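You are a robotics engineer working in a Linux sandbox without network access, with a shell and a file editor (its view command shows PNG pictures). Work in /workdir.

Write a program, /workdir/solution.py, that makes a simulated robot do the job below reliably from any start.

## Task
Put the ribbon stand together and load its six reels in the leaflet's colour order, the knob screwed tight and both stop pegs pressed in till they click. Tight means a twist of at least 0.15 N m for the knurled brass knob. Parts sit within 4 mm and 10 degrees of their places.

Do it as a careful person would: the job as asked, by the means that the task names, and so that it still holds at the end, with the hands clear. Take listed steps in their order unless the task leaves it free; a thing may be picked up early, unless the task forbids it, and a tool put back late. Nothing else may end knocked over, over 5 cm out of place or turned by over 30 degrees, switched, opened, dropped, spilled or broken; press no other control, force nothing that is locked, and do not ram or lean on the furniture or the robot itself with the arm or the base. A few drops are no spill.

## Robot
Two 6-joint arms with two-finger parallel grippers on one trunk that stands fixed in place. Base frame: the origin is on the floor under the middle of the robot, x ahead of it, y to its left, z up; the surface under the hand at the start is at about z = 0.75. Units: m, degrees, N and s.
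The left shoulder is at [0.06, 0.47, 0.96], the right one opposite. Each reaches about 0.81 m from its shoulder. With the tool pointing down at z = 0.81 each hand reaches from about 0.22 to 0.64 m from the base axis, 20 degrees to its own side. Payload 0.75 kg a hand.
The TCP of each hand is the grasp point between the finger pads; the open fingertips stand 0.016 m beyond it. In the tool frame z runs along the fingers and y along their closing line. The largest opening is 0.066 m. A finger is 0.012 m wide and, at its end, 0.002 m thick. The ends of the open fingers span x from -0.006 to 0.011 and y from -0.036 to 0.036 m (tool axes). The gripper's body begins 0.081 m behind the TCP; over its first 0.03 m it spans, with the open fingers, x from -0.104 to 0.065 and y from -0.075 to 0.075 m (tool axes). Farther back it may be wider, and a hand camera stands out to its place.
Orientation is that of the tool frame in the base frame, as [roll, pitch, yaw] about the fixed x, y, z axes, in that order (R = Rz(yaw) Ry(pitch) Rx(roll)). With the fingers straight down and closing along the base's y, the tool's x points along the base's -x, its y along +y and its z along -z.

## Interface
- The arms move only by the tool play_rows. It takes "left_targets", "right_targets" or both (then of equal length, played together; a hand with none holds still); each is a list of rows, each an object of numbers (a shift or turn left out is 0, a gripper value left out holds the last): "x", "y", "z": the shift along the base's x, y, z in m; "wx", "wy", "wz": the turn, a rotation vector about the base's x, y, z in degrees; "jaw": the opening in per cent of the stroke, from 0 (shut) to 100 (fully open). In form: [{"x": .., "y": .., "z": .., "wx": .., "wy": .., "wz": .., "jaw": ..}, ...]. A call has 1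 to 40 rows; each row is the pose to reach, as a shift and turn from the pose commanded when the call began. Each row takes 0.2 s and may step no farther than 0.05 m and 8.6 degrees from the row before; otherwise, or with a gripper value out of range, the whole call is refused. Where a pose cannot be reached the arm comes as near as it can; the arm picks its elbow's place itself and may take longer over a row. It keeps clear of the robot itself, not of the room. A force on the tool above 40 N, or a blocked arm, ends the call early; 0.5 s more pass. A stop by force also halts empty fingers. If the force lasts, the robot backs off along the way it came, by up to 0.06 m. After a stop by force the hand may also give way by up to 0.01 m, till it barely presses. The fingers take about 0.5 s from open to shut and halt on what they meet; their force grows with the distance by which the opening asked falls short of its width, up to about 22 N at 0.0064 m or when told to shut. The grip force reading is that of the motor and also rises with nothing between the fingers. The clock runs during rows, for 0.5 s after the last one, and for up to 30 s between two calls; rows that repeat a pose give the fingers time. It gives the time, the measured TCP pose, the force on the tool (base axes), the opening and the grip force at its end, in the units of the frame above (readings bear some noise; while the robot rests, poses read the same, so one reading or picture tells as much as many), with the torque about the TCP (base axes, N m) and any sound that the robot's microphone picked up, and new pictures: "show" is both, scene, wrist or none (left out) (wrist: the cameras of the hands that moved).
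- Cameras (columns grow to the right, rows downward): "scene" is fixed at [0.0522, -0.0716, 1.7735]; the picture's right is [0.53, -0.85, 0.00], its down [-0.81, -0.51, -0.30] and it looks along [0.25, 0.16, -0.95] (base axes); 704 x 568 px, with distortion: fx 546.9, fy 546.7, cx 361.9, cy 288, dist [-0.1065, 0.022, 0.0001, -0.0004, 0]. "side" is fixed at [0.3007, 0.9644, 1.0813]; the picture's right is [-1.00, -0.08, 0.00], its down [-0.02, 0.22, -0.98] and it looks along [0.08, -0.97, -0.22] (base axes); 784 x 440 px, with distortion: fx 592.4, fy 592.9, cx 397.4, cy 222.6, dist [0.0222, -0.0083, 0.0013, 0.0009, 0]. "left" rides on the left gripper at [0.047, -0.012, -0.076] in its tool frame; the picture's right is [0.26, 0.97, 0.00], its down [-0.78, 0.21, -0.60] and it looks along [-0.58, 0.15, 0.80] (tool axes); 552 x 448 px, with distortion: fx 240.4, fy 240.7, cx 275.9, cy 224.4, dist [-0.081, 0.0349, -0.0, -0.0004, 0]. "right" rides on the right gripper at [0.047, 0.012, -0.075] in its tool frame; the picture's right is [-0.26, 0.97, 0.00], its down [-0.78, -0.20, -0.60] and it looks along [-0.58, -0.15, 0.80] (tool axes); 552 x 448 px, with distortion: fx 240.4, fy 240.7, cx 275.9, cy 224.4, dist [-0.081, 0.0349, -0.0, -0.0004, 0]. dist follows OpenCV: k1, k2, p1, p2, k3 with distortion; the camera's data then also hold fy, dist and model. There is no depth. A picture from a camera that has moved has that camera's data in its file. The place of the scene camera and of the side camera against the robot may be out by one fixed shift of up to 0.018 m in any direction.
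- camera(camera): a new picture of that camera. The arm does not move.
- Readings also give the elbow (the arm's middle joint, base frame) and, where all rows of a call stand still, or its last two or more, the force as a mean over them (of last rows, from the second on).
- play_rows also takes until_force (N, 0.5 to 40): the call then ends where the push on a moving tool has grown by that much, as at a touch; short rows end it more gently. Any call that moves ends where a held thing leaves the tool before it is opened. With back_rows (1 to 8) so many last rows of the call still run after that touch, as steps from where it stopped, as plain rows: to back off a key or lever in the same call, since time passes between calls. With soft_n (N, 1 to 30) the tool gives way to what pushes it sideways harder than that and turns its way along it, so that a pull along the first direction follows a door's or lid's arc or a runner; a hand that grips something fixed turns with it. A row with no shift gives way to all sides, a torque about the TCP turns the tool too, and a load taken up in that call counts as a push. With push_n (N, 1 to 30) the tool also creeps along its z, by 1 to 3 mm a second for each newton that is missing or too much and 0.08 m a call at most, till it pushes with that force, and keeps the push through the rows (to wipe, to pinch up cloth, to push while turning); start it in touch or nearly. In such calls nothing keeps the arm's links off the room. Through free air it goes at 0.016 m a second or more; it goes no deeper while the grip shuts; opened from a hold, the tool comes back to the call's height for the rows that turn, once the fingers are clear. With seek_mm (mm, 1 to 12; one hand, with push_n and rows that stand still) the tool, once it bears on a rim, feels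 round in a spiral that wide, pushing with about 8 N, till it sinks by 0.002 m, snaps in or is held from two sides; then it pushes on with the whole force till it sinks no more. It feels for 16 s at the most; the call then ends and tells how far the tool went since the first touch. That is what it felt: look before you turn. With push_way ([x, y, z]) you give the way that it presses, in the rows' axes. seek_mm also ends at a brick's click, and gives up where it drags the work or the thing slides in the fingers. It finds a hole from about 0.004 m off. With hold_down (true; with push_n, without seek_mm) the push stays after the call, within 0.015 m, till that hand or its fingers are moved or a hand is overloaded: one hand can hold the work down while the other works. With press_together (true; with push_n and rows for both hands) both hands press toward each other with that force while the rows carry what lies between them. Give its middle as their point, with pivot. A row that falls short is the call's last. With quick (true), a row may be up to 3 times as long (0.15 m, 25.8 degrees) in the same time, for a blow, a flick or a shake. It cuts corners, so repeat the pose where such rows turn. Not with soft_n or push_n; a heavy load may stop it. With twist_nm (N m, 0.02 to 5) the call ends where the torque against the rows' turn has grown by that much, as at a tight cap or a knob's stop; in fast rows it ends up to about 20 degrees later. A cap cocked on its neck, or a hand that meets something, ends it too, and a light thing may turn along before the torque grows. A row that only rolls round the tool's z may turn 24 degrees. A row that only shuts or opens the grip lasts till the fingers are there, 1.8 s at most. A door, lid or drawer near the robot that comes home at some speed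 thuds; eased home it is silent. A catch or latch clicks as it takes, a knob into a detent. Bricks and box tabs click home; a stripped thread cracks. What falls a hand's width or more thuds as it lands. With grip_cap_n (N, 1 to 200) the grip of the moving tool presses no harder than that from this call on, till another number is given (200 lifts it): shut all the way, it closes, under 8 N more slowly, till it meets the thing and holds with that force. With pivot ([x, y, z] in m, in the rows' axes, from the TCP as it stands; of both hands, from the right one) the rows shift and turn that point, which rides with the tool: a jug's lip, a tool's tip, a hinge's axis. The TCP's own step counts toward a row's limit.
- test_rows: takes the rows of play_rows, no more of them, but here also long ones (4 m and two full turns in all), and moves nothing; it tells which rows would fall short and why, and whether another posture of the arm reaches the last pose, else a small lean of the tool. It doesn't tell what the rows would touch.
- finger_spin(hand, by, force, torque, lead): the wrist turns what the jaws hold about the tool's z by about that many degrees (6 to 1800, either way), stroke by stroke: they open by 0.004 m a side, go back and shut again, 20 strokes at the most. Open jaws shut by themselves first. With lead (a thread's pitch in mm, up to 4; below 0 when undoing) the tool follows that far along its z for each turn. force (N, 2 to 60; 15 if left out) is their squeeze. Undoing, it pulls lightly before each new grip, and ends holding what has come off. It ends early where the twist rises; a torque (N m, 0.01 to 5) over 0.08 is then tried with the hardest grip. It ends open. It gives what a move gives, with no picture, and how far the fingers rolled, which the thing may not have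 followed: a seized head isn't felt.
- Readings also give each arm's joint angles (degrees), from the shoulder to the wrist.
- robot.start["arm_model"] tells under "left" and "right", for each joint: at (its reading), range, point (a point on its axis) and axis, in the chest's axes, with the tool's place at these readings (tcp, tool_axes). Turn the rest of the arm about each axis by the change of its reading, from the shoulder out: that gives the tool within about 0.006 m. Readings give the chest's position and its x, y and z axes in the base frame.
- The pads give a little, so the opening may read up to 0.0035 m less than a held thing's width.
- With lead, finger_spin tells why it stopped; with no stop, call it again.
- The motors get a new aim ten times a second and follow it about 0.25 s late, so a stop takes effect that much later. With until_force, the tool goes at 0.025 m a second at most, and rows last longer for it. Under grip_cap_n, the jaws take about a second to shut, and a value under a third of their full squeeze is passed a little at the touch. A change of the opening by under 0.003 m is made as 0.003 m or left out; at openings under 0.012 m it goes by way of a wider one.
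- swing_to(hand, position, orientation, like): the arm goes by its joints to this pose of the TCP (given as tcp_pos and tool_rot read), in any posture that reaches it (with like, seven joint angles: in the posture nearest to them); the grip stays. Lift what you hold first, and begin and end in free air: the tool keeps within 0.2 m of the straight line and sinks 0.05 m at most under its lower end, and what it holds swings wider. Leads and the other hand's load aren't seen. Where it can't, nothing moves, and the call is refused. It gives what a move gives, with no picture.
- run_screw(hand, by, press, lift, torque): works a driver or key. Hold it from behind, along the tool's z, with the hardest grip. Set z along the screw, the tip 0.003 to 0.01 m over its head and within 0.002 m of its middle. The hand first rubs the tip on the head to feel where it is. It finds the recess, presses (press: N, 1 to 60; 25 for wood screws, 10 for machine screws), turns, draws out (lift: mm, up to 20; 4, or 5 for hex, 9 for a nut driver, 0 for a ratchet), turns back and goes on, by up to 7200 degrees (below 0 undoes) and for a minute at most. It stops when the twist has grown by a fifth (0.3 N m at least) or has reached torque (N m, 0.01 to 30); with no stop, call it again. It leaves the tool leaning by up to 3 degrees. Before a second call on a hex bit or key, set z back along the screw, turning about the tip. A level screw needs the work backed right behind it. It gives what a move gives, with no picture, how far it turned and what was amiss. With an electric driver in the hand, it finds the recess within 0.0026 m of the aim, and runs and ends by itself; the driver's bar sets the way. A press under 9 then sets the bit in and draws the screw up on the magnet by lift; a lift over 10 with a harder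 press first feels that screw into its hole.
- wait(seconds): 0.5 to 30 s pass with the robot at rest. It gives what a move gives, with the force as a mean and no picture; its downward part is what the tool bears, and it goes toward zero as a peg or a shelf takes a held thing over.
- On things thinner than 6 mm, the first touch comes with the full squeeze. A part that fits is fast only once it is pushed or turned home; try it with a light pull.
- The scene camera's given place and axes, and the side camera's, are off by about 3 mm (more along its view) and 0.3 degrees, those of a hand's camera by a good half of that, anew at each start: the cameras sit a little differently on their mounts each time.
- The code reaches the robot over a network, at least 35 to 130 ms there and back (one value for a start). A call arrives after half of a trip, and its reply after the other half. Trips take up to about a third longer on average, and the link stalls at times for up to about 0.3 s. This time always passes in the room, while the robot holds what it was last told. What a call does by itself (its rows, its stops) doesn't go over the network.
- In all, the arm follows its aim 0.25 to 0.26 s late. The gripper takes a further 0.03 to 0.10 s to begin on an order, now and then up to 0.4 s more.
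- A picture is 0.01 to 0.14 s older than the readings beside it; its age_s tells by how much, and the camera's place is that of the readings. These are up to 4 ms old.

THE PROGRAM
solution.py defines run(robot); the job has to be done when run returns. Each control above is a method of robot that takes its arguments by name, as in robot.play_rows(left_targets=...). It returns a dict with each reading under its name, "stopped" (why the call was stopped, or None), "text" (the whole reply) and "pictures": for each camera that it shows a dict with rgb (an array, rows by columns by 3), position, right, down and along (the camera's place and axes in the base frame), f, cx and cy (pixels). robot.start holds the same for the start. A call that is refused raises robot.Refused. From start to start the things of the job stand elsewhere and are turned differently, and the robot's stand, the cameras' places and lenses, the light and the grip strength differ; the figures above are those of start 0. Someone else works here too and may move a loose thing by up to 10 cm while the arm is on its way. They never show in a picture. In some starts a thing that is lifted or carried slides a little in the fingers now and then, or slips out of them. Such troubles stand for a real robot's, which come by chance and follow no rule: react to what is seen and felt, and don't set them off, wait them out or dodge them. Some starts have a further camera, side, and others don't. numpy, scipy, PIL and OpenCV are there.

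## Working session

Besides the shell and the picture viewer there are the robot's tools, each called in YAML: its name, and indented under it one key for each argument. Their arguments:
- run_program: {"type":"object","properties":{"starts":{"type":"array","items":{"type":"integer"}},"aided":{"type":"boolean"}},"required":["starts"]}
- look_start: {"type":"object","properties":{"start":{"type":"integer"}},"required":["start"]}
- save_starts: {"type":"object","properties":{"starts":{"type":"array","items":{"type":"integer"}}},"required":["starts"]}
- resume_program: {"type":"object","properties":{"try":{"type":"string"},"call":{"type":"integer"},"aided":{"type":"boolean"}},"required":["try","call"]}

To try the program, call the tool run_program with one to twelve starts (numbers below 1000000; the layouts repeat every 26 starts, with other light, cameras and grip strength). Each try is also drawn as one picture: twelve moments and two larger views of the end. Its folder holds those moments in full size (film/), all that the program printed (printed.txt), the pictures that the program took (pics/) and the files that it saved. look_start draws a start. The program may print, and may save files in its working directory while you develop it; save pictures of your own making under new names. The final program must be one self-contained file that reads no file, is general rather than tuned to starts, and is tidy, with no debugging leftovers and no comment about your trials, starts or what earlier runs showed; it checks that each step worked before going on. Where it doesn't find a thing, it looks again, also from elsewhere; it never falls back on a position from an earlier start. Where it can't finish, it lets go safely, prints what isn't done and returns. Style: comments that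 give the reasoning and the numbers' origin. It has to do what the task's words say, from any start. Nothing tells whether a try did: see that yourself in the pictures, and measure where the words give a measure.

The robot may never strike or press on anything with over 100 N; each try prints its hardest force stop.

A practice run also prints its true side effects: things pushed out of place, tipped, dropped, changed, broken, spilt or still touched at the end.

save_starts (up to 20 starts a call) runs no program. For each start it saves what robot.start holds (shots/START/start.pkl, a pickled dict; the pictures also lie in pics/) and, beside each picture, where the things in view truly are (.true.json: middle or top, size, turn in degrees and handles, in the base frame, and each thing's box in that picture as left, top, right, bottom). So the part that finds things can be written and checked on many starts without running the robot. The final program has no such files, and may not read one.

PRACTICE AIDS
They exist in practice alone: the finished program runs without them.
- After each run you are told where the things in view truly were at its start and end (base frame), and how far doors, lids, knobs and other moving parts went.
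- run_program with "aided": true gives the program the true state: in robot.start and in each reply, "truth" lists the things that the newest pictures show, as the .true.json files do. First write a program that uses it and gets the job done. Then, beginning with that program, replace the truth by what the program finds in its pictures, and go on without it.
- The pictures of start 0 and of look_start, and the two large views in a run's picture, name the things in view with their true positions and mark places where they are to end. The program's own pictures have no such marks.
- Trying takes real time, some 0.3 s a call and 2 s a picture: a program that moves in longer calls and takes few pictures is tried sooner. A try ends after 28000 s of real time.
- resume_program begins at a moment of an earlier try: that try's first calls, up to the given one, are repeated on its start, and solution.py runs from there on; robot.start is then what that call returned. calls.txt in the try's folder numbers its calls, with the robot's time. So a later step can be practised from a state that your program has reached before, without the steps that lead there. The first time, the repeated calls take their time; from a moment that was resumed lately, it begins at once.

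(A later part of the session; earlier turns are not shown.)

```bash
cd /workdir; cat src/f_cell.py
```

```text
# ---------------------------------------------------------------------------
# The work cell: the link to the robot, and what is known of the things in it.
# ---------------------------------------------------------------------------
# Hand poses (for the left; x, y, z, turn, tilt, way of tilt) that show the table from all
# sides and turn every joint a good deal, so that their offsets can be told apart.
VIEWS = ((0.30, 0.30, 0.96, -25, 0, 0), (0.27, 0.08, 0.95, 0, 25, -30), (0.47, 0.18, 0.97, -165, 0, 0),
         (0.45, 0.28, 0.96, -100, 30, -90), (0.42, 0.20, 0.96, 90, 55, -90))


class Moved(Trouble):
    """A part was seen, but not where it was expected."""


class Cell:
    def __init__(self, robot):
        self.robot = robot
        self.arms = [Arm(self, hand, robot.start) for hand in SIDE]
        self.stand, self.bar = Thing("stand", STAND, "walnut"), Thing("cross bar", BAR, "beech")
        self.knob, self.block = Thing("knob", KNOB, "brass"), Thing("spare block", BLOCK, "beech")
        self.reels = {colour: Thing(f"{colour} reel", REEL, colour) for colour in RIBBONS}
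        self.pegs = [Thing("stop peg", PEG, "walnut") for _ in range(2)]
        # Large and telling things come first; each that is found is ruled out for the next.
        self.parts = [self.stand, *self.reels.values(), self.bar, self.block, self.knob, *self.pegs]
        self.leaflet, self.platform = Thing("leaflet", LEAFLET), Thing("platform", PLATFORM, place=np.eye(4))
        self.order = None
        self.clicks = 0
        self.scene_error = np.eye(4)
        # How far each cell lies from anything but bare table, and from unknown things.
        self.bare = np.zeros(CELLS.shape[:2])
        self.clutter = np.ones(CELLS.shape[:2])

    def call(self, control, **arguments):
        try:
            reply = getattr(self.robot, control)(**arguments)
        except self.robot.Refused as refusal:
            raise Refusal(f"{control} was refused: {refusal}") from None
        self.clicks += any(line.startswith("heard") and "snap" in line for line in reply["text"].splitlines())
        if "left_tcp_pos" in reply:
            for arm in self.arms:
                arm.read(reply)
        return reply

    def known(self, *but):
        """The things whose place is known, but for those named."""
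        return [thing for thing in (self.platform, self.leaflet, *self.parts)
                if thing.known and not any(thing is other for other in but)]

    def held(self, arm):
        return next((part for part in self.parts if part.carrier is arm), None)

    def obstacles(self, *but, also=()):
        """All known things but those named and those that a hand carries."""
        return Obstacles([thing for thing in (*self.known(*but), *also) if not any(map(thing.rides, self.arms))],
                         self.clutter)

    def loose(self):
        """The parts that lie on the table and are still to go on the stand."""
        return [part for part in self.known(self.stand) if part.kind.opening and part.carrier is None]

    def travel(self, arm, q, jaw=None):
        load = [np.column_stack([moved_balls(inv(arm.pose) @ part.pose, part.shape.balls), part.shape.balls[:, 3]])
                for part in self.parts if part.rides(arm)]
        arm.travel(q, self.obstacles(), np.vstack(load + [np.zeros((0, 4))]), jaw)

    def park(self, arm):
        if np.abs(arm.q - PARKED).max() > 5.0:
            self.travel(arm, PARKED)

    def move(self, arm, T, jaw=None):
        """Send a hand to a pose in free air. Only one arm works at a time, so they never meet."""
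        for other in self.arms:
            if other is not arm:
                self.park(other)
        q = arm.posture(T)
        if q is None:
            raise Trouble(f"the {arm.hand} arm can't reach its goal")
        self.travel(arm, q, jaw)

    # -- Looking from afar --------------------------------------------------
    def scene_picture(self):
        for arm in self.arms:
            self.park(arm)
        picture = Picture(self.call("camera", camera="scene")["pictures"]["scene"])
        picture.place = picture.place @ self.scene_error
        picture.table = table_colour([picture])
        return picture

    def tour(self, arm, lift=0.0):
        """Pictures from the five views, each raised till the hand has 4 cm of room."""
        side = SIDE[arm.hand]
        for x, y, z, turn, tilt, way in VIEWS:
            T = pose(rot(np.cross(heading(side * way), UP) * tilt) @ tool_turn(side * turn), (x, side * y, z + lift))
            for _ in range(6):
                if self.obstacles(self.platform).clearance(*arm.balls(arm.margins(T)[0], STROKE)).min() < 0.04:
                    T = shifted(T, 0.01 * UP)
            if arm.posture(T) is not None:
                self.move(arm, T, None if self.held(arm) else STROKE)
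                yield arm.look()

    def find(self, picture, part):
        """Look for a part all over the table, in the way that it lay before and then in all others."""
        fit = (search(picture, part, self.known(part), [part.rest])
               or search(picture, part, self.known(part), [rest for rest in part.kind.rests if rest is not part.rest]))
        if fit:
            before = part.local
            part.rest, part.missing = fit.rest, False
            part.put(part.levelled(fit.pose))
            # Reels may hide the stand's label by now, and nobody turns the stand right round.
            if part is self.stand and self.bar.rides(part) and before[:3, 0] @ part.pose[:3, 0] < 0:
                part.put(turned(part.pose, rot_z(180)))
        return bool(fit)

    def survey(self, picture=None):
        """Bring the places of all loose parts up to date, and map the free table."""
        picture = picture or self.scene_picture()
        if self.order is None:
            self.order, self.leaflet.local = read_leaflet(picture) or (None, None)
        loose = [part for part in self.parts if part.carrier is None]
        for part in loose:
            if part.known:
                fit = fit_thing(picture, part, [part.pose], ON_TABLE, 0.0, self.known(part))
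                part.missing = (fit.share < 0.6 or gap(fit.pose, part.pose)[0] > 0.008
                                or colour_match(picture, part, fit.pose) < 0.15)
        for part in loose:
            if not part.known:
                self.find(picture, part)
        self.map_table(picture)

    def map_table(self, picture):
        colours, shown = top_view(picture, 0.0)
        tone = tones(cv2.GaussianBlur(colours, (0, 0), 1.0), picture.table)
        parts = [part for part in self.known(self.platform, self.leaflet) if not any(map(part.rides, self.arms))]
        # The parts stand on bare table; 8 mm round them belong to their blurred edges.
        under_parts = ndimage.binary_dilation(covered(picture, parts), iterations=4)
        lit = shown & (tone[..., 2] > -1.0)
        bare = (lit & (greyness(tone) > 0.3)) | under_parts
        self.bare = GRID * ndimage.distance_transform_edt(ndimage.binary_closing(bare, iterations=2))
        clutter = ndimage.binary_opening(lit & ~bare, iterations=3)
        self.clutter = GRID * ndimage.distance_transform_edt(~clutter)

    def require(self, *parts):
        """Make sure that the parts and the leaflet are found; the hands look where the scene camera can't."""
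        def wanting():
            return [thing for thing in (self.leaflet, *parts) if not thing.known]

        for arm in self.arms:
            for picture in self.tour(arm) if wanting() and arm.table is not None else ():
                if self.order is None:
                    self.order, self.leaflet.local = read_leaflet(picture) or (None, None)
                for part in parts:
                    if not part.known:
                        self.find(picture, part)
                if not wanting():
                    break
        if wanting():
            raise Trouble(f"the {wanting()[0].name} is not to be seen")

    # -- The joints' offsets ------------------------------------------------
    def calibrate(self):
        """Find each joint's offset, each hand camera's seat and the scene camera's error.

        All three cameras look at the same parts; the errors are those that make them agree.
        """
        scene = self.scene_picture()
        self.survey(scene)
        views = []
        for arm in self.arms:
            pictures = list(self.tour(arm))
            if not arm.find_mount(pictures):
                raise Trouble(f"the {arm.hand} camera does not make out its fingers")
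            arm.table = table_colour(pictures)
            views += [(arm, picture) for picture in pictures]
        given = scene.place @ inv(self.scene_error)
        for rough in (True, False):
            marks = self.landmarks(scene, None, False)
            for arm, picture in views:
                marks += self.landmarks(arm.place(picture), arm, rough)
            misses = self.adjust(marks, given)
            scene.place = given @ self.scene_error
            for part in self.parts:
                part.missing = True
            self.survey(scene)
        for arm in self.arms:
            agreeing = {id(mark.picture) for mark, miss in zip(marks, misses) if mark.arm is arm and miss < 2.5}
            if len(agreeing) < 3:
                raise Trouble(f"the {arm.hand} camera does not agree with the others")

    def landmarks(self, picture, arm, rough):
        """Where the picture shows the reels' middles and two points each of the bar and the stand."""
        marks = []
        for part in (self.stand, self.bar, *self.reels.values()):
            if not part.known:
                continue
            if rough:
                fit = search(picture, part, self.known(part), [part.rest], ROUGH, within=0.09)
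            else:
                fit = fit_thing(picture, part, [part.pose], ON_TABLE * (2, 2, 1, 1, 1, 3), 0.01, self.known(part))
            if fit and fit.share > 0.7 and fit.amount > (25 if part.kind is REEL else 60):
                way = np.sign(fit.pose[:3, 0] @ part.pose[:3, 0])
                for x in (0.0,) if part.kind is REEL else (-0.07, 0.07):
                    marks.append(Landmark((part.name, x), apply(part.pose, (x, 0, 0))[:2], part.rest.pose[2, 3],
                                          arm, picture, apply(fit.X, (way * x, 0, 0))))
        return marks

    def adjust(self, marks, given):
        """Solve for the errors and the landmarks' places together; gives each sighting's miss in its own scatter."""
        keys = list(dict.fromkeys(mark.key for mark in marks))
        places = np.array([next(mark.place for mark in marks if mark.key == key) for key in keys])
        # Joints read up to 6 degrees out; the scene camera sits 0.3 degrees and up to 2 cm off.
        scatter = np.concatenate([np.full(12, 3.0), np.radians(np.full(3, 0.3)), np.full(3, 0.012)])

        def misses(values):
            rows = []
            for mark in marks:
                if mark.arm is None:
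                    camera = twist(given, values[12:18])
                else:
                    offset = values[:12].reshape(2, 6)[self.arms.index(mark.arm)]
                    camera = forward(mark.arm.hand, mark.picture.q + offset)[0] @ mark.arm.mount
                point = np.append(values[18:].reshape(-1, 2)[keys.index(mark.key)], TABLE + mark.height)
                miss = frame(mark.seen, (1, 0, 0)).T @ ((point - camera[:3, 3]) @ camera[:3, :3] - mark.seen)
                # Across its ray a sighting is good to 2 mm; along it, it rests on the apparent size.
                rows.append(miss / (0.002, 0.002, 0.002 + 6 * norm(mark.seen) ** 2 / mark.picture.f))
            return np.array(rows)

        def residuals(values, weights):
            return np.concatenate([(misses(values) * weights[:, None]).ravel(), values[:18] / scatter])

        values = np.concatenate([arm.offset for arm in self.arms] + [np.zeros(6), places.ravel()])
        weights = np.ones(len(marks))
        # Wrong sightings lose their weight step by step.
        for leeway in (8.0, 4.0, 2.5, 2.5):
            values = least_squares(residuals, values, args=(weights,), x_scale="jac", max_nfev=8).x
            sizes = np.linalg.norm(misses(values), axis=1)
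            weights = 1 / (1 + (sizes / leeway) ** 2)
        for arm, offset in zip(self.arms, values[:12].reshape(2, 6)):
            arm.offset = offset
        self.scene_error = twist(np.eye(4), values[12:18])
        return sizes

    # -- Looking closely ----------------------------------------------------
    def watch(self, picture, part, reach, pivot=(0, 0, 0)):
        """Take a loose part's place from a close picture, seeking it as far as `reach`; a plan bears half of that."""
        before = part.pose
        # From afar a peg's pin can be mistaken for its shadow.
        turns = (0, 180) if part.kind is PEG and reach > 0.01 else (0,)
        fit = fit_thing(picture, part, [turned(before, rot_z(turn)) for turn in turns], ON_TABLE, reach, self.known(part))
        if fit.share > part.kind.share and (part.kind is STAND or colour_match(picture, part, fit.pose) > 0.1):
            part.put(part.levelled(fit.pose, pivot))
            if norm(apply(part.pose, pivot) - apply(before, pivot)) < reach / 2 + 0.004 and gap(part.pose, before)[1] < 25.0:
                return
        else:
            part.missing = True
        raise Moved(f"the {part.name} is not where it was")

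    def check_grip(self, arm, part=None):
        part = part or self.held(arm)
        if not part.kind.widths[0] < arm.width < part.kind.widths[1]:
            part.put(part.pose)
            part.missing = True
            raise Trouble(f"the {part.name} is not in the fingers")

    def measure_hold(self, arm, picture):
        """Find how the part lies in the fingers, since it may slide; tells whether the picture shows it."""
        self.check_grip(arm)
        part = self.held(arm)
        others, axes = self.known(part), arm.pose[:3, :3]
        if part.kind is PEG:
            # The margin round the fingers would hide most of a peg. Its pin is a mirror and its head
            # looks alike at any tilt, so the tilt stays as it was when the peg lay on the table.
            fit = fit_thing(picture.showing(picture.rgb), part, [part.pose], IN_HAND * (0.05, 0.02, 0.05, 1, 0.5, 1),
                            0.004, others, axes)
            fit.pose[:3, :3] = part.pose[:3, :3]
        else:
            fit = fit_thing(picture, part, [part.pose], IN_HAND, 0.0, others, axes)
            if fit.share <= part.kind.share:
                guesses = [turned(part.pose, rot(axes[:, 1] * turn)) for turn in (0, -15, 15)]
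                fit = fit_thing(picture, part, guesses, 3 * IN_HAND, 0.006, others, axes)
        if fit.share > part.kind.share:
            part.put(fit.pose, arm)
        return fit.share > part.kind.share


Landmark = namedtuple("Landmark", "key place height arm picture seen")
```

```bash
cd /workdir; cat src/g_plan.py src/h_hand.py
```

```text
# ---------------------------------------------------------------------------
# Planning: which hand takes a part how, where it is handed over, and where the stand must stand.
# ---------------------------------------------------------------------------
STANDOFF = 0.07         # a hand looks at a part from this far back along its fingers
LIFT = 0.05             # and lifts it this far, over the other parts
PEEK = 0.022            # a held part hides the stud, so the hand looks past it from either side
RELAY_COST = 2.5        # putting a part down and taking it again, on the scale of Arm.strain

# A way holds a part's poses (stand axes) as it goes on, once for each turn that the part is free to make.
Way = namedtuple("Way", "kind poses costs")
Grasp = namedtuple("Grasp", "cost arm site hold")


def stud_way(kind, turns, height):
    """Down over the stud, for a part of that height."""
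    top = STUD_TOP + height / 2
    run = pose(None, [(0, 0, top + 0.03), (0, PEEK, top + 0.012), (0, -PEEK, top + 0.012), (0, 0, SEAT + 0.024)])
    return Way(kind, pose(rot_z(vec(*turns)))[:, None] @ run, np.zeros(len(turns)))


def end_way(kind, turn, points):
    """At an end of the bar, turned as `turn` says or up to 30 degrees off that about the part's axis."""
    spins = vec(0, 15, -15, 30, -30)
    return Way(kind, pose((turn @ rot_z(spins))[:, None], points), np.abs(spins) / 15)


def reel_way(end, place):
    return end_way(REEL, frame((end, 0, 0), -UP), [(end * x, 0, BAR_AXIS) for x in (0.16, place + 0.015)])


def peg_way(end):
    seated = BAR_AXIS + ROD_RADIUS + PEG_HEAD / 2
    return end_way(PEG, frame(UP, (end, 0, 0)), [(end * (PEG_HOLE + 0.02), 0, seated + 0.03), (end * PEG_HOLE, 0, seated)])


BAR_WAY = stud_way(BAR, (0, 180), HUB_HEIGHT)
KNOB_WAY = stud_way(KNOB, range(0, 360, 45), KNOB_HEIGHT)
END_WAYS = [way for end in (-1, 1) for way in (reel_way(end, REEL_PLACES[0]), peg_way(end))]


class Planner:
    def __init__(self, cell):
        self.cell = cell
        self.failures = Counter()       # a grasp that has failed gives way to the next best

    def way_costs(self, arm, way, part, stands, obstacles):
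        """The cost of each turn of a way, for a part that lies so in the hand, at one stand pose or many."""
        return arm.strain(stands[..., None, None, :, :] @ way.poses @ inv(part), way.kind.opening, obstacles) + way.costs

    def best_turn(self, arm, way, part):
        """The cost and the end pose of the best turn of a way, with the stand where it is."""
        costs = self.way_costs(arm, way, part, self.cell.stand.pose, self.cell.obstacles(*self.assembly()))
        return costs.min(), way.poses[costs.argmin(), -1]

    def assembly(self):
        stand = self.cell.stand
        return [part for part in self.cell.parts if part is stand or part.rides(stand)]

    def grasp_costs(self, arm, thing, sites, part, obstacles):
        """The cost of taking a part up from each site, or of putting it down there."""
        tools = sites @ inv(part)
        run = [tools @ pose(None, (0, 0, -back)) for back in (0.0, STANDOFF / 2, STANDOFF)] + [shifted(tools, LIFT * UP)]
        return arm.strain(np.stack(run, -3), thing.kind.opening, obstacles)

    def grasps(self, thing, avoid=()):
        """For each arm and hold, the best way to take a part from where it lies."""
        sites = np.array([turned(thing.pose, rot_z(spin)) for spin in thing.rest.spins])
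        obstacles, found = self.cell.obstacles(thing, also=avoid), []
        for arm, hold in product(self.cell.arms, thing.rest.holds):
            costs = self.grasp_costs(arm, thing, sites, hold.part, obstacles) + hold.cost
            costs += 0.7 * self.failures[thing, arm, id(hold)]
            if np.isfinite(costs.min()):
                found.append(Grasp(costs.min(), arm, sites[costs.argmin()], hold))
        return sorted(found, key=lambda grasp: grasp.cost)

    def best_few(self, grasps, count=4):
        return [grasp for arm in self.cell.arms for grasp in [g for g in grasps if g.arm is arm][:count]]

    def onward(self, rest, way):
        """The holds from a rest that lead onto the stand, as grasps with no site."""
        grasps = [Grasp(self.best_turn(arm, way, hold.part)[0] + hold.cost, arm, None, hold)
                  for arm, hold in product(self.cell.arms, rest.holds) if hold.final]
        return sorted((grasp for grasp in grasps if np.isfinite(grasp.cost)), key=lambda grasp: grasp.cost)

    def site_costs(self, thing, sites, things):
        """What it costs to lay a part at each site: it needs bare table, and room among the things."""
        balls = thing.shape.balls
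        centres = moved_balls(sites, balls)
        bare = (self.cell.bare[cell_of(centres)] - balls[:, 3]).min(-1)
        room = Obstacles(things, None).clearance(centres, balls[:, 3]).min(-1)
        # A peg may roll, so the edge of the table is kept at a distance.
        return np.where((bare > 0.012) & (room > 0.012), 2 * np.maximum(1 - bare / 0.05, 0) + (1 - room / 0.05), np.inf)

    def lay_down(self, thing, grasps, onward=None, avoid=()):
        """The best of the grasps and a site to lay the part at, from which one of `onward` takes it up again."""
        rest = thing.rest
        x, y = np.mgrid[0.24:0.66:0.025, -0.45:0.6:0.025].reshape(2, -1, 1)
        sites = rest.at(x, y, vec(*ALL_ROUND))
        costs = self.site_costs(thing, sites, self.cell.known(thing) + list(avoid))
        free = np.isfinite(costs).any(1)
        sites, costs = sites[free], costs[free] + np.linalg.norm(sites[free][..., :3, 3] - thing.pose[:3, 3], axis=-1)
        obstacles = Obstacles([other for other in self.cell.known(thing) if not other.rides(thing)] + list(avoid),
                              self.cell.clutter)
        if onward is not None:
            taking = np.min([np.full(costs.shape, np.inf)] + [
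                self.grasp_costs(grasp.arm, thing, sites, grasp.hold.part, obstacles) + grasp.cost
                for grasp in self.best_few(onward, 3)], axis=0)
            costs = costs + np.min([np.roll(taking, -spin // 15, 1) for spin in rest.spins], axis=0)
        sites, costs = sites[np.isfinite(costs)], costs[np.isfinite(costs)]
        best = (np.inf, None, None)
        for grasp in self.best_few(grasps) if len(sites) else ():
            total = costs + grasp.cost + self.grasp_costs(grasp.arm, thing, sites, grasp.hold.part, obstacles)
            best = min(best, (total.min(), grasp, sites[total.argmin()]), key=lambda entry: entry[0])
        return best

    def fetch(self, thing, way):
        """The grasp to begin with, and the site to lay the part at if that grasp doesn't lead onto the stand."""
        grasps, onward = self.grasps(thing), self.onward(thing.rest, way)
        best = min([(grasp.cost + next_.cost - grasp.hold.cost, grasp, None) for grasp, next_ in product(grasps, onward)
                    if grasp.arm is next_.arm and grasp.hold is next_.hold] + [(np.inf, None, None)],
                   key=lambda entry: entry[0])
        if best[0] > RELAY_COST + 1.0:
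            cost, grasp, site = self.lay_down(thing, grasps, onward)
            best = min(best, (cost + RELAY_COST, grasp, site), key=lambda entry: entry[0])
        return best

    def work_costs(self, stands, ways):
        """How awkward the ways are, each with its best arm, for each of these poses of the stand."""
        obstacles = Obstacles([self.cell.leaflet, self.cell.platform], self.cell.clutter)
        costs = np.zeros(len(stands))
        for way in ways:
            able = np.isfinite(costs)
            part = way.kind.rests[0].holds[0].part
            costs[able] += np.min([self.way_costs(arm, way, part, stands[able], obstacles).min(-1)
                                   for arm in self.cell.arms], axis=0)
        return costs

    def stand_site(self, ways):
        """The cost, the grasp and the site for moving the stand to where the ways are easy."""
        cell, stand = self.cell, self.cell.stand
        x, y, turn = np.mgrid[0.28:0.6:0.015, -0.3:0.4:0.015, -90:91:15].reshape(3, -1)
        sites = stand.rest.at(x, y, stand.yaw() + turn)
        loose = cell.loose()
        fixed = [thing for thing in cell.known(*loose, *self.assembly()) if thing.carrier is None]
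        costs = self.site_costs(stand, sites, fixed) + np.abs(turn) / 90
        costs += 4 * np.linalg.norm(sites[:, :3, 3] - stand.pose[:3, 3], axis=1)
        sites, costs = sites[np.isfinite(costs)], costs[np.isfinite(costs)]
        for part in loose:
            # A part in the way must be laid aside; one close by is harder to take.
            gaps = self.gaps(sites, part)
            costs += np.where(gaps < 0.012, RELAY_COST, 1.5 * np.maximum(1 - gaps / 0.05, 0))
        costs += self.work_costs(sites, ways)
        shortlist = np.argsort(costs)[:min(400, np.isfinite(costs).sum())]
        sites, costs = sites[shortlist], costs[shortlist]
        best = (np.inf, None, None)
        for grasp in self.best_few(self.grasps(stand), 8) if len(sites) else ():
            total = costs + grasp.cost + self.grasp_costs(grasp.arm, stand, sites, grasp.hold.part,
                                                          Obstacles(fixed, cell.clutter))
            best = min(best, (total.min(), grasp, sites[total.argmin()]), key=lambda entry: entry[0])
        return best

    def gaps(self, stands, part):
        """How far a part lies from the stand at each of these poses."""
        balls = part.shape.balls
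        centres = moved_balls(inv(stands) @ part.pose, balls)
        return (self.cell.stand.shape.distance(centres) - balls[:, 3]).min(-1)


# ---------------------------------------------------------------------------
# Handling: taking parts up, laying them down, and moving the stand.
# ---------------------------------------------------------------------------
class Handler:
    def __init__(self, cell):
        self.cell, self.planner = cell, Planner(cell)

    def pick(self, part, grasp):
        """Come in along the fingers, looking twice on the way, grip the part and lift it."""
        cell, arm, held = self.cell, grasp.arm, grasp.hold.part
        middle = apply(inv(held), GRIP) * UP        # the point of the part's axis between the pads

        def tool(back):
            return part.pose @ inv(held) @ pose(None, (0, 0, -back))

        part.put(grasp.site)
        self.planner.failures[part, arm, id(grasp.hold)] += 1
        cell.move(arm, tool(STANDOFF), part.kind.opening)
        arm.way_out = arm.pose
        for back, reach in ((0.03, 0.02), (0.0, 0.004)):
            cell.watch(arm.look(), part, reach, middle)
            arm.settle(tool(back), way=arm.pose[:3, 2], within=0.001, tries=3)
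            if gap(arm.pose, tool(back))[0] > 0.005:
                raise Trouble(f"the {arm.hand} hand does not get to the {part.name}")
        arm.set_jaw(0.0, 4)
        # The pads centre the part and square it; about their closing line it stays as it lay.
        lay = inv(arm.pose) @ part.pose
        shift = (apply(lay, middle) - apply(held, middle)) * (1, 0, 1)
        turn = rot_y(rotvec(lay[:3, :3] @ held[:3, :3].T)[1])
        part.put(arm.pose @ turned(shifted(held, shift), turn, middle), arm)
        part.askew = False
        cell.check_grip(arm)
        arm.way_out = shifted(arm.pose, LIFT * UP)
        arm.withdraw()
        cell.measure_hold(arm, arm.look())
        self.planner.failures[part, arm, id(grasp.hold)] -= 1

    def put_down(self, arm, site):
        """Lower the held part at a site till the table bears it, and let go."""
        cell, part = self.cell, self.cell.held(arm)

        def tool(up):
            T = site @ inv(part.local)
            tips = np.vstack([apply(T, on_finger(FINGER_BLADE, sign, arm.width)) for sign in (-1, 1)])
            return shifted(T, (up + max(0.0, TABLE + 0.002 - tips[:, 2].min())) * UP)

        cell.move(arm, tool(LIFT))
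        cell.measure_hold(arm, arm.look())
        arm.way_out = arm.pose
        arm.glide(tool(0.01), rest=0)
        # The table's height is known to some 1.5 mm, and the soft arm takes up that much.
        arm.glide(tool(-0.0015), 0.003)
        arm.relax()
        part.put(part.levelled(shifted(part.pose, (site[2, 3] - part.pose[2, 3]) * UP)))
        self.let_go(arm, part.kind.opening, arm.pose @ pose(None, (0, 0, -STANDOFF)))

    def let_go(self, arm, opening, way_out):
        arm.way_out = way_out
        arm.set_jaw(opening)
        arm.withdraw()

    def set_down(self, arm, onward=None):
        """Find a site for the held part, as it lies in the fingers now, and put it there."""
        part = self.cell.held(arm)
        for held, next_ in product((part.local, part.rest.holds[0].part), (onward, None)):
            _, _, site = self.planner.lay_down(part, [Grasp(0.0, arm, None, Hold(held, 0.0, False))], next_)
            if site is not None:
                part.put(arm.pose @ held, arm)
                return self.put_down(arm, site)
        raise Trouble(f"there is no room for the {part.name}")

    def lay_aside(self, part, avoid):
        """Move a part to where it can still be taken when something stands as `avoid` says."""
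        _, grasp, site = self.planner.lay_down(part, self.planner.grasps(part), avoid=avoid)
        if grasp is None:
            raise Trouble(f"the {part.name} can't be moved out of the way")
        self.pick(part, grasp)
        self.put_down(grasp.arm, site)
        self.cell.survey()

    def fetch(self, part, way):
        """Get the part into a hand so that it can go its way; gives the arm and the turn that suits the way best.

        No hand reaches all of the table and both ends of the bar, so the part may be handed over by way of the table.
        """
        cell, planner = self.cell, self.planner
        for _ in range(4):
            if part.carrier is None:
                cell.require(part)
                _, grasp, site = planner.fetch(part, way)
                if grasp is None:
                    self.free(part)
                    continue
                self.pick(part, grasp)
                if site is not None:
                    self.put_down(grasp.arm, site)
                    cell.survey()
                    continue
            arm = part.carrier
            cost, end = planner.best_turn(arm, way, part.local)
            suits = any(hold.final and hold.near(part.local) for hold in part.rest.holds)
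            if np.isfinite(cost) and suits and not part.askew:
                return arm, end[:3, :3]
            self.set_down(arm, planner.onward(part.rest, way))
            cell.survey()
        raise Trouble(f"no hand gets a good hold of the {part.name}")

    def free(self, part):
        """Clear away the nearest neighbour of a part that no hand can get at."""
        room = Thing("room", Kind(Shape().rod(2, (0, 0, 0), 0.02, 0.07, "card")), place=pose(None, part.pose[:3, 3]))
        near = [(other.shape.distance(apply(inv(other.pose), part.pose[:3, 3])), other)
                for other in self.cell.loose() if other is not part and self.planner.grasps(other)]
        distance, other = min(near, key=lambda entry: entry[0], default=(np.inf, None))
        if distance > 0.1:
            raise Trouble(f"no hand can get at the {part.name}")
        self.lay_aside(other, [room])

    def place_stand(self, ways, bearable):
        """Carry the stand to where the ways are easy, if they cost more than `bearable` where it is."""
        cell, planner, stand = self.cell, self.planner, self.cell.stand
        for _ in range(8):
            cell.require(stand)
            cost = planner.work_costs(stand.pose[None], ways)[0]
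            if cost <= bearable:
                return
            _, grasp, site = planner.stand_site(ways)
            if grasp is None or planner.work_costs(site[None], ways)[0] > cost - 1.0:
                break
            in_way = [part for part in cell.loose() if planner.gaps(site, part) < 0.012]
            if in_way:
                self.lay_aside(in_way[0], [Thing("room", LOADED, place=site)])
            else:
                self.pick(stand, grasp)
                self.put_down(grasp.arm, site)
                cell.survey()
        if not np.isfinite(cost):
            raise Trouble("the stand can't be brought within reach of both hands")

    def clear_round_stand(self):
        """Move the parts that would be hard to get at once the stand is loaded."""
        room = [Thing("room", LOADED, place=self.cell.stand.pose)]
        for part in self.cell.loose():
            now, later = (min([grasp.cost for grasp in self.planner.grasps(part, avoid)] + [np.inf]) for avoid in ((), room))
            if later > now + RELAY_COST:
                self.lay_aside(part, room)
```

```bash
cd /workdir; cat src/c_parts.py; cat exp/debug.py
```

```text
# ---------------------------------------------------------------------------
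# The kit's parts and the robot's fingers, as measured in close pictures.
# ---------------------------------------------------------------------------
TABLE = 0.75
PLATE_TOP = 0.023   # the plate stands on 3 mm feet
SEAT = 0.115        # top of the post, above the table
STUD_TOP = 0.141
HUB_HEIGHT = 0.016
BAR_AXIS = SEAT + HUB_HEIGHT / 2
BAR_END, PEG_HOLE, ROD_RADIUS = 0.113, 0.104, 0.006
REEL_PLACES = (0.028, 0.0545, 0.081)    # from the bar's middle, to scale off the leaflet's view from above
REEL_RADIUS, REEL_WIDTH, BORE_RADIUS = 0.027, 0.024, 0.0065
KNOB_RADIUS, KNOB_HEIGHT = 0.0113, 0.017
PEG_RADIUS, PEG_HEAD, PEG_PIN = 0.0065, 0.0157, 0.0104
PEG_TIP = vec(0, 0, -PEG_HEAD / 2 - PEG_PIN)


def stand_shape():
    """Origin under the post on the table, x along the plate, the label toward -y."""
    shape = Shape()
    shape.box((-0.0996, -0.0495, 0.0035), (0.0996, 0.0495, PLATE_TOP), "walnut")
    shape.box((-0.0119, -0.0169, PLATE_TOP), (0.0119, 0.0169, SEAT), "walnut")
    shape.box((-0.0119, -0.0169, SEAT), (0.0119, -0.011, SEAT + 0.006), "walnut")
    shape.box((-0.0119, 0.011, SEAT), (0.0119, 0.0169, SEAT + 0.006), "walnut")
    shape.patch((0, -0.035, PLATE_TOP), (0.0405, 0, 0), (0, 0.0072, 0), UP, -LIGHTER)
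    shape.patch((0, -0.0495, 0.013), (0.0405, 0, 0), (0, 0, 0.007), vec(0, -1, 0), -LIGHTER)
    return shape.rod(2, (0, 0, SEAT), STUD_TOP - SEAT, 0.0028, "steel", rims=(1,))


def bar_shape():
    """Origin in the middle of the hub, x along the bar, z along its holes."""
    shape = Shape().box((-0.013, -0.010, -HUB_HEIGHT / 2), (0.013, 0.010, HUB_HEIGHT / 2), "beech")
    for end in (-1, 1):
        # Each arm ends in a 3 mm chamfer; a thinner stub stands for it.
        shape.rod(0, (0.013 if end > 0 else -0.110, 0, 0), 0.097, ROD_RADIUS, "beech", rims=())
        shape.rod(0, (0.110 if end > 0 else -BAR_END, 0, 0), 0.003, 0.0037, "beech", rims=(int(end > 0),), sides=False)
        shape.ring((end * PEG_HOLE, 0, ROD_RADIUS - 0.0001), 2, 1, 0.0018, LIGHTER)
    shape.ring((0, 0, HUB_HEIGHT / 2), 2, 1, 0.0032, LIGHTER)
    return shape


def reel_shape():
    """Origin in the middle, z along the bore. Each white flange bears a ring in the ribbon's colour."""
    shape = Shape().rod(2, (0, 0, -REEL_WIDTH / 2), REEL_WIDTH, REEL_RADIUS, "card", rims=(), sides=False)
    rings = ((REEL_RADIUS, ANY_STEP), (0.02275, LIGHTER), (0.013, -LIGHTER), (BORE_RADIUS, LIGHTER))
    for face, (radius, step) in product((-1, 1), rings):
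        shape.ring((0, 0, face * REEL_WIDTH / 2), 2, face, radius, step)
    return shape


def knob_shape():
    """Origin in the middle, the closed end toward +z."""
    return Shape(0.0012).rod(2, (0, 0, -KNOB_HEIGHT / 2), KNOB_HEIGHT, KNOB_RADIUS, "brass", rounded=0.0003)


def peg_shape():
    """Origin in the middle of the head, the pin toward -z."""
    shape = Shape(0.001).rod(2, (0, 0, -PEG_HEAD / 2), PEG_HEAD, PEG_RADIUS, "walnut", rounded=0.0003)
    return shape.rod(2, PEG_TIP, PEG_PIN, 0.00185, "steel", rims=(0,), rounded=0.0002)


def block_shape():
    """The kit's spare block with two holes, which stays where it is. Origin in the middle."""
    shape = Shape().box((-0.04, -0.015, -0.008), (0.04, 0.015, 0.008), "beech")
    for end in (-1, 1):
        shape.ring((end * 0.025, 0, 0.008), 2, 1, 0.0018, LIGHTER)
    return shape


# One finger as two convex pieces: x, distance outward of half the opening, z (tool axes).
# The inner faces toe in by 5 degrees, so the grip lies near the tips, 4 mm off the tool's z axis.
FINGER_BLADE = np.array([(-0.0004, 0, 0.016), (0.0094, 0, 0.016), (-0.0004, 0.002, 0.016), (0.0094, 0.002, 0.016),
                         (-0.024, 0.006, -0.053), (0.0215, 0.005, -0.036), (-0.024, 0.024, -0.053),
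                         (0.0215, 0.021, -0.036), (0.0165, 0.012, -0.015)])
FINGER_ROOT = np.array([(x, y, z) for y in (0.006, 0.024) for x, z in (
    (0.021, -0.036), (0.029, -0.044), (0.032, -0.054), (0.029, -0.062), (-0.020, -0.080), (-0.024, -0.053))])


def on_finger(points, sign, width):
    return np.asarray(points) * (1, sign, 1) + (0, sign * width / 2, 0)


def finger_outline(width):
    """The fingers' straight edges that a hand camera sees dark against the table."""
    shape = Shape(0.001)
    for sign in (-1, 1):
        back, front, heel, outer, shin = on_finger(
            [(-0.0004, 0, 0.016), (0.0094, 0, 0.016), (-0.0164, 0.0041, -0.030),
             (0.0088, 0.0018, 0.0135), (0.0165, 0.0114, -0.015)], sign, width)
        face = vec(0.5, -0.4 * sign, -0.7)
        shape.line(back + 0.05 * (heel - back), heel, face, vec(-1, -sign, 0), LIGHTER)
        shape.line(back + 0.1 * (front - back), back + 0.9 * (front - back), face, UP, LIGHTER)
        shape.line(outer + (0.0012, 0, 0), shin, face, vec(1, 0, 0), LIGHTER)
    return shape


def finger_mask(picture, mount, width):
    """The pixels that the fingers cover, with 3 px to spare."""
    mask = np.zeros(picture.hidden.shape, np.uint8)
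    for sign in (-1, 1):
        for piece in (FINGER_BLADE, FINGER_ROOT):
            corners = apply(inv(mount), on_finger(piece, sign, width))
            share = np.linspace(0, 1, 5)[:, None, None, None]
            points = (share * corners[:, None] + (1 - share) * corners[None]).reshape(-1, 3)
            hull = cv2.convexHull(np.rint(picture.project(points[points[:, 2] > 0.004])).astype(np.int32))
            cv2.fillConvexPoly(mask, hull, 1)
    return cv2.dilate(mask, cv2.getStructuringElement(cv2.MORPH_ELLIPSE, (7, 7))) > 0


# ---------------------------------------------------------------------------
# How each kind of part lies on the table, and how it may be taken from there.
# ---------------------------------------------------------------------------
# Colours as log(R/G), log(B/G) and log brightness, each less the table's. Brass may glint.
TONES = dict(purple=[(0.29, 0.75, -0.5)], blue=[(-0.38, 0.55, -0.25)], green=[(-0.42, -0.34, -0.35)],
             yellow=[(0.08, -0.6, 0.15)], pink=[(0.27, 0.1, 0.1)], red=[(1.03, 0.09, -0.6)],
             walnut=[(0.34, -0.22, -0.6)], beech=[(0.25, -0.36, -0.09)],
             brass=[(0.29, -1.04, -0.5), (0.1, -0.6, 0.3), (0.05, -0.15, 0.55)])
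RIBBONS = ("purple", "blue", "green", "yellow", "pink", "red")
ALL_ROUND = tuple(range(0, 360, 15))
LYING = frame((-1, 0, 0), UP)       # a round part on its side, its -z end toward +x


class Hold(namedtuple("Hold", "part cost final")):
    """`part` is the part's pose in tool axes. Only a `final` hold suits the way onto the stand."""

    def near(self, part):
        distance, angle = gap(self.part, part)
        return distance < 0.005 and angle < 8.0


def tool_turn(direction, tilt=0.0, lean=0.0):
    """The fingers down, then tilted toward `direction` (camera low) and leant across it."""
    return rot_z(direction) @ rot_y(-tilt) @ rot_x(lean) @ np.diag([-1.0, 1.0, -1.0])


class Rest:
    """One way to lie on the table, at yaw 0.

    From above it shows as a `blob` (length, width, height). A search tries `turns` of the
    blob's yaw; `spins` are the yaws at which the part is the same as before.
    """

    def __init__(self, turn, height, blob, turns=(0,), spins=(0,)):
        self.pose, self.blob, self.turns, self.spins = pose(turn, (0, 0, height)), blob, turns, spins
        self.holds = []

    def at(self, x, y, yaw):
        return pose(rot_z(yaw), np.stack(np.broadcast_arrays(x, y, TABLE), -1)) @ self.pose

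    def taken(self, directions, tilts, lowest, final=False, cost=0.0, lean=0.0, across=0.004, height=None):
        """Add holds, the earlier tilts preferred, whose fingertips stay `lowest` above the table.

        The part's middle (or its point at `height`) lies at tool x = `across`, at most 8 mm into the fingers.
        """
        point = self.pose[:3, 3] if height is None else vec(0, 0, height)
        for direction, (rank, tilt) in product(directions, enumerate(tilts)):
            R = tool_turn(direction, tilt, lean)
            dip = min((FINGER_BLADE[:2, 0] - across) * R[2, 0])
            depth = max(0.008, FINGER_BLADE[0, 2] + (point[2] + dip - lowest) / R[2, 2])
            tool = pose(R, point - R @ (across, 0, depth))
            self.holds.append(Hold(inv(tool) @ self.pose, cost + 0.15 * rank, final))
        return self


# `widths` are the openings that a good grip reads, `opening` is the one to approach with,
# and `share` is the least share of its edges that a picture must show to count.
Kind = namedtuple("Kind", "shape rests widths opening share", defaults=([None], None, None, 0.4))

# The camera or its bracket meets the table at tilts past 48 and -42 degrees.
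STAND = Kind(stand_shape(), [
    Rest(None, 0.0, (0.2, 0.1, PLATE_TOP), turns=(0, 180))
    .taken((90, -90), (45, 30, 60, 72, -45, -60, -72, 80), 0, height=0.095)
    .taken((0, 180), (45, 30, 60, 72, -45, -60, -72, 80), 0, height=0.095, cost=0.3)
    .taken((90, -90), (72, 60, -72), 0, height=0.065, cost=1.0)], (0.020, 0.036), 0.06, 0.35)

# The fingertips must stay above the post's cheeks, which reach 6 mm up the hub.
BAR = Kind(bar_shape(), [
    Rest(None, HUB_HEIGHT / 2, (0.226, 0.012, 0.012), spins=(0, 180))
    .taken((0,), (0, 12, -12, 24, -24, 36, -36), 0.0075, True)
    .taken((0,), (0, 12, -12, 24, -24), 0.005, cost=0.5, lean=14)
    .taken((0,), (0, 12, -12, 24, -24), 0.005, cost=0.5, lean=-14)], (0.016, 0.024), 0.032, 0.4)

# The knob is screwed by rolling the wrist, so it is taken upright, the fingertips well above the hub.
KNOB = Kind(knob_shape(), [
    Rest(None, KNOB_HEIGHT / 2, (0.02, 0.02, 0.014), spins=ALL_ROUND)
    .taken((0,), (0,), 0.006, True)
    .taken((0,), (0, 15, 30, -15, 42, -30), 0.003)], (0.0185, 0.024), 0.042, 0.45)

# Reels and pegs go on with the tool turned by a right angle and the camera on top. The more
# they were tilted when taken, the higher the arm then stays above the table.
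REEL = Kind(reel_shape(), [
    Rest(None, REEL_WIDTH / 2, (0.042, 0.042, REEL_WIDTH), spins=ALL_ROUND)
    .taken((0,), (28, 20, 36), 0.0028, True)
    .taken((0,), (0, -20, 43, -34), 0.0028, cost=0.2)], (0.049, 0.056), 0.066, 0.5)

PEG = Kind(peg_shape(), [
    Rest(LYING, PEG_RADIUS, (0.014, 0.014, 0.008), turns=tuple(range(0, 360, 30)))
    .taken((0,), (20, 28, 12, 36), 0.0024, True, across=0.0045)
    .taken((0, 180), (20, 0, 32, -20, 43, -34), 0.0024, cost=0.2, across=0.0045)
    .taken((25, -25, 155, -155), (20, 32, 43), 0.0024, cost=3.0, across=0.0045)], (0.009, 0.021), 0.028, 0.4)

# The room that the stand takes once it is loaded.
LOADED = Kind(stand_shape().rod(0, (-BAR_END, 0, BAR_AXIS), 2 * BAR_END, REEL_RADIUS, "card"))

BLOCK = Kind(block_shape(), [Rest(None, 0.008, (0.08, 0.03, 0.016), spins=(0, 180))])


class Thing:
    """One part: where it is, and what carries it (nothing, an arm or another part)."""

    def __init__(self, name, kind, colour=None, place=None):
        self.name, self.kind, self.shape, self.colour = name, kind, kind.shape, colour
        self.rest, self.carrier, self.local = kind.rests[0], None, place
        self.missing = False
        self.askew = False      # it may have turned in the fingers, and has to be taken anew
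        self.firm = False       # it has its final place on the stand, and that has been measured

    @property
    def known(self):
        return self.local is not None and not self.missing

    @property
    def pose(self):
        return self.local if self.carrier is None else self.carrier.pose @ self.local

    def put(self, T, carrier=None):
        self.carrier, self.local = carrier, T if carrier is None else inv(carrier.pose) @ T

    def rides(self, carrier):
        return self.carrier is carrier or (isinstance(self.carrier, Thing) and self.carrier.rides(carrier))

    def levelled(self, T, pivot=(0, 0, 0)):
        """T turned about its own point `pivot` till it lies as the part rests."""
        return turned(T, turn_onto(T[:3, :3] @ self.rest.pose[2, :3], UP), pivot)

    def yaw(self):
        return float(bearing(self.pose[:3, :3] @ self.rest.pose[0, :3]))




# ======================= development only: logging, overlays, resume =======================
import pickle, os, sys, time, traceback
np.set_printoptions(precision=1, suppress=True, linewidth=200)
class D:
    n = 0; t = 0.0; k = 0; truth = []; job = None; pics = {}; log = None; last = None
def log(*a):
    D.log.write(f"{D.n:4d} {D.t:6.1f} " + " ".join(str(x) for x in a) + "\n"); D.log.flush()
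_print = print
def print(*a):
    _print(f"[{D.n}]", *a); log("!!!", *a)
def true_of(name):
    key = {"stand": "stand base", "knob": "knurled", "spare block": "peg block"}.get(name, name.replace(" reel", " ribbon reel"))
    return [t for t in D.truth if key in t["name"] and "yaw" in t]
def true_rel(name):
    s = true_of("stand"); out = []
    for t in true_of(name):
        if name == "stand" or not s: out.append(f"{t['centre']} y{t['yaw']:.0f} t{t['tilt']}")
        else:
            S = pose(rot_z(s[0]["yaw"]), (*s[0]["centre"][:2], TABLE)); out.append(f"{apply(inv(S), t['centre'])*1000} y{wrap(t['yaw']-s[0]['yaw']):.0f} t{t['tilt']}")
    return " ".join(out)
_call = Cell.call
def call(self, control, **kw):
    try: r = _call(self, control, **kw)
    except Refusal as e:
        log("REFUSED", str(e)[:200]); raise
    D.n += 1; D.t = r.get("t", D.t); D.last = r if "left_ft_force" in r else D.last
    if r.get("pictures") and r.get("truth"): D.truth = r["truth"]
    extra = [l[:160] for l in r["text"].split("\n") if not l.startswith(("t:", "left_", "right_", "chest", "stops so far", "left joints", "right joints", "taken", "truth"))]
    if extra and control != "camera": log("  >>", control, extra)
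    return r
Cell.call = call
_pic_init = Picture.__init__
def pic_init(self, data):
    _pic_init(self, data); self.no = D.n; self.raw = {k: v for k, v in data.items() if k != "rgb"}
Picture.__init__ = pic_init
_fit_thing = fit_thing
def fit_thing(picture, thing, guesses, spread, reach, others, axes=np.eye(3), tries=3):
    fit = _fit_thing(picture, thing, guesses, spread, reach, others, axes, tries)
    who = sys._getframe(1).f_code.co_name
    if who not in ("search", "landmarks", "survey") or (who == "survey" and fit.share < 0.6):
        G = guesses[0]
        log(f"    fit {who} {thing.name} pic {picture.no} share {fit.share:.2f} n {fit.amount:.0f} off", (fit.pose - G)[:3, 3] * 1000, rotvec(fit.pose[:3, :3] @ G[:3, :3].T))
        pickle.dump((picture.no, who, thing.name, D.job.cell.parts.index(thing), picture.raw, picture.place, np.packbits(picture.hidden), list(guesses), spread, reach, axes, fit.pose,
                     [(D.job.cell.parts.index(o) if o in D.job.cell.parts else -1, o.pose, o.rides(thing) * (1 + o.firm)) for o in others], thing.pose), D.fits)
        D.fits.flush()
        if picture.no not in D.pics:
            D.pics[picture.no] = 1; cv2.imwrite(f"ov/{picture.no:04d}.png", picture.rgb.astype(np.uint8)[:, :, ::-1])
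    return fit
def wrap_method(cls, name, before=None, after=None):
    old = getattr(cls, name)
    def new(self, *a, **k):
        if before: before(self, *a, **k)
        n = D.n; r = old(self, *a, **k)
        if after: after(self, r, D.n - n, *a, **k)
        return r
    setattr(cls, name, new)
def desc(g):
    T = g.site @ inv(g.hold.part); return f"{g.arm.hand} tilt {angle_between(T[:3,2],-UP):.0f} cost {g.cost:.1f} at {g.site[:3,3]*1000} final {g.hold.final}"
def rel(cell, part): 
    r = inv(cell.stand.pose) @ part.pose; return f"{r[:3,3]*1000} z{r[:3,2]*57.3} x{r[:3,0]*57.3}"
def force(a): return np.array(D.last.get(a.hand + "_ft_force", [0, 0, 0]))
wrap_method(Arm, "settle", after=lambda s, r, n, T, tip=GRIP, *a, **k: log("  settle", r, n, (apply(s.pose, tip) - apply(T, tip)) * 1000, f"{gap(s.pose,T)[1]:.1f}", "q", s.q))
wrap_method(Arm, "roll", after=lambda s, r, n, *a, **k: log("  roll", f"q6 {s.q[5]:.0f} lag {s.aim[5]-s.q[5]:.1f} tq", s.torque[2], "F", force(s), "w", s.width, s.pose[:3, 3] * 1000))
wrap_method(Arm, "travel", after=lambda s, r, n, goal, *a, **k: log("  travel", s.hand, n, "miss", (s.pose - s.tool(goal))[:3, 3] * 1000, "q", s.q))
wrap_method(Arm, "set_jaw", after=lambda s, r, n, *a, **k: log("  jaw", a, s.width))
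def played(s, r, n, *a, **k):
    if k.get("push_way"):
        p = D.job.cell.held(s); log("  push", k["push_n"], s.pose[:3, 3] * 1000, "F", force(s), "tip", apply(inv(D.job.cell.bar.pose) @ p.pose, PEG_TIP) * 1000 - (0, 0, 6) if p else "")
    if k.get("twist_nm"): log("  wind", k.get("push_n"), f"q6 {s.q[5]:.0f} tq", s.torque[2], "F", force(s), "w", s.width, apply(s.pose, KNOB_HOLD[:3, 3]) * 1000, f"h {D.job.cell.knob.local[2,3]*1000:.1f}")
wrap_method(Arm, "play", after=played)
def regripped(s, r, n, a):
    t = true_of("stand"); log("  regrip", f"stand {s.cell.stand.pose[:3,3]*1000} {s.cell.stand.yaw():.1f}", "knob in tool", (inv(a.pose) @ s.cell.knob.pose)[:3, 3] * 1000, "TRUE", true_rel("knob"), true_rel("stand"))
wrap_method(Job, "regrip", after=regripped)
wrap_method(Handler, "pick", before=lambda s, p, g: log("PICK", p.name, desc(g)),
            after=lambda s, r, n, p, g: log("  held", p.name, g.arm.width, (p.local - g.hold.part)[:3, 3] * 1000, rotvec(p.local[:3, :3] @ g.hold.part[:3, :3].T)))
wrap_method(Handler, "put_down", before=lambda s, a, site: log("PUT", s.cell.held(a).name, site[:3, 3] * 1000, f"{bearing(site[:3,0]):.0f}"))
wrap_method(Job, "advance", after=lambda s, r, n, a, T, slack: log("  advance lag", (a.pose - T)[:3, 3] * 1000, "F", force(a)))
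def sighted(s, r, n, a, *x):
    p = s.cell.held(a)
    if p: log("  sight", p.name, rel(s.cell, p), "TRUE", true_rel(p.name))
wrap_method(Job, "sight", after=lambda s, r, n, a, *x: sys._getframe(2).f_code.co_name != "sight_end" and sighted(s, r, n, a))
wrap_method(Job, "sight_end", after=sighted)
wrap_method(Job, "seen_on_stand", after=lambda s, r, n, pic, p, *a: log("  on stand", p.name, r[:3, 3] * 1000, f"yaw {bearing(r[:3,0]):.1f}", "TRUE", true_rel(p.name)))
def swung(s, r, n, *a):
    p = s.cell.held(s)
    if sys._getframe(2).f_code.co_name == "land": log("  landed", apply(inv(s.cell.bar.pose) @ p.pose, PEG_TIP) * 1000 - (0, 0, 6), "F", force(s))
wrap_method(Arm, "swing", after=swung)
def surveyed(c, r, n, *a):
    bad = []
    for p in c.parts:
        ts = true_of(p.name)
        if p.carrier is None and not p.known: bad.append(p.name + " unknown")
        elif p.carrier is None and ts:
            d = min(norm((p.pose[:3, 3] - t["centre"])[:2]) for t in ts)
            if d > 0.012: bad.append(f"{p.name} off {d*1000:.0f}")
    log("survey", bad)
wrap_method(Cell, "survey", after=surveyed)
wrap_method(Cell, "find", after=lambda c, r, n, pic, p: log("    find", p.name, r, p.pose[:3, 3] * 1000 if r else "", p.kind.rests.index(p.rest), "pic", pic.no))
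wrap_method(Cell, "calibrate", after=lambda c, r, n: log("calibrated", [a.offset for a in c.arms], [(a.mount - a.given_mount)[:3, 3] * 1000 for a in c.arms], c.order))
def dump(job, steps):
    c = job.cell; who = lambda t: None if t.carrier is None else t.carrier.hand if isinstance(t.carrier, Arm) else c.parts.index(t.carrier)
    pickle.dump(dict(arms=[{k: getattr(a, k) for k in ("offset", "table", "bias", "aim", "given_mount", "mount", "way_out", "q", "width")} for a in c.arms],
                     parts=[(t.local, who(t), t.kind.rests.index(t.rest), t.missing, t.firm) for t in c.parts], leaflet=c.leaflet.local,
                     cell={k: getattr(c, k) for k in ("order", "scene_error")}, maps=(c.bare.astype(np.float16), c.clutter.astype(np.float16)), left=len(steps)), open(f"ov/state_{D.n:04d}.pkl", "wb"))
def restore(job, st):
    c = job.cell
    for a, d in zip(c.arms, st["arms"]): a.__dict__.update(d)
    for t, (local, who, rest, missing, *firm) in zip(c.parts, st["parts"]):
        t.local, t.rest, t.missing, t.firm = local, t.kind.rests[rest], missing, any(firm)
        t.carrier = None if who is None else c.arms[list(SIDE).index(who)] if isinstance(who, str) else c.parts[who]
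    c.leaflet.local = st["leaflet"]; c.__dict__.update(st["cell"]); c.bare, c.clutter = (m.astype(float) for m in st["maps"])
wrap_method(Job, "do", before=lambda s, steps: (log("=== STEP", steps[0].name, f"cpu {time.process_time():.0f}"), dump(s, steps)))
_job_init = Job.__init__
def job_init(self, cell):
    _job_init(self, cell); D.job = self
Job.__init__ = job_init
_run = run
def run(robot):
    os.makedirs("ov", exist_ok=True); D.log = open("log.txt", "w"); D.fits = open("ov/fits.pkl", "wb"); D.truth = robot.start.get("truth", [])
    try:
        if robot.start.get("t", 1) == 0: return _run(robot)
        st = pickle.load(open("/workdir/v/state.pkl", "rb")); D.n = st["call"] + 3
        robot.start = robot.wait(seconds=0.5); robot.start["pictures"] = {h: robot.camera(camera=h)["pictures"][h] for h in SIDE}
        job = Job(Cell(robot)); restore(job, st); steps = job.steps()[-st["left"]:]
        for _ in range(st.get("count", 99)):
            if steps: job.attempt(steps[0].name, partial(job.do, steps), st.get("tries", 7)); steps.pop(0)
    except Exception:
        log(traceback.format_exc()); _print(traceback.format_exc()[-600:])
    finally:
        if robot.start.get("truth"):
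            D.truth = robot.camera(camera="scene")["truth"]
            with suppress(Exception):
                b = true_of("cross bar")[0]; B = pose(rot_z(true_of("stand")[0]["yaw"]), b["centre"]); B = pose(rot_z(b["yaw"] + 180 * (abs(wrap(b["yaw"] - bearing(B[:3, 0]))) > 90)), b["centre"])
                log("END", [round(apply(inv(B), true_of(c + " reel")[0]["centre"])[0] * 1000, 1) for c in D.job.cell.order], [apply(inv(B), p["centre"]) * 1000 for p in true_of("stop peg")], true_rel("knob"), true_rel("cross bar"))
        _print(f"calls {D.n} t {D.t:.0f} cpu {time.process_time():.0f}")
```

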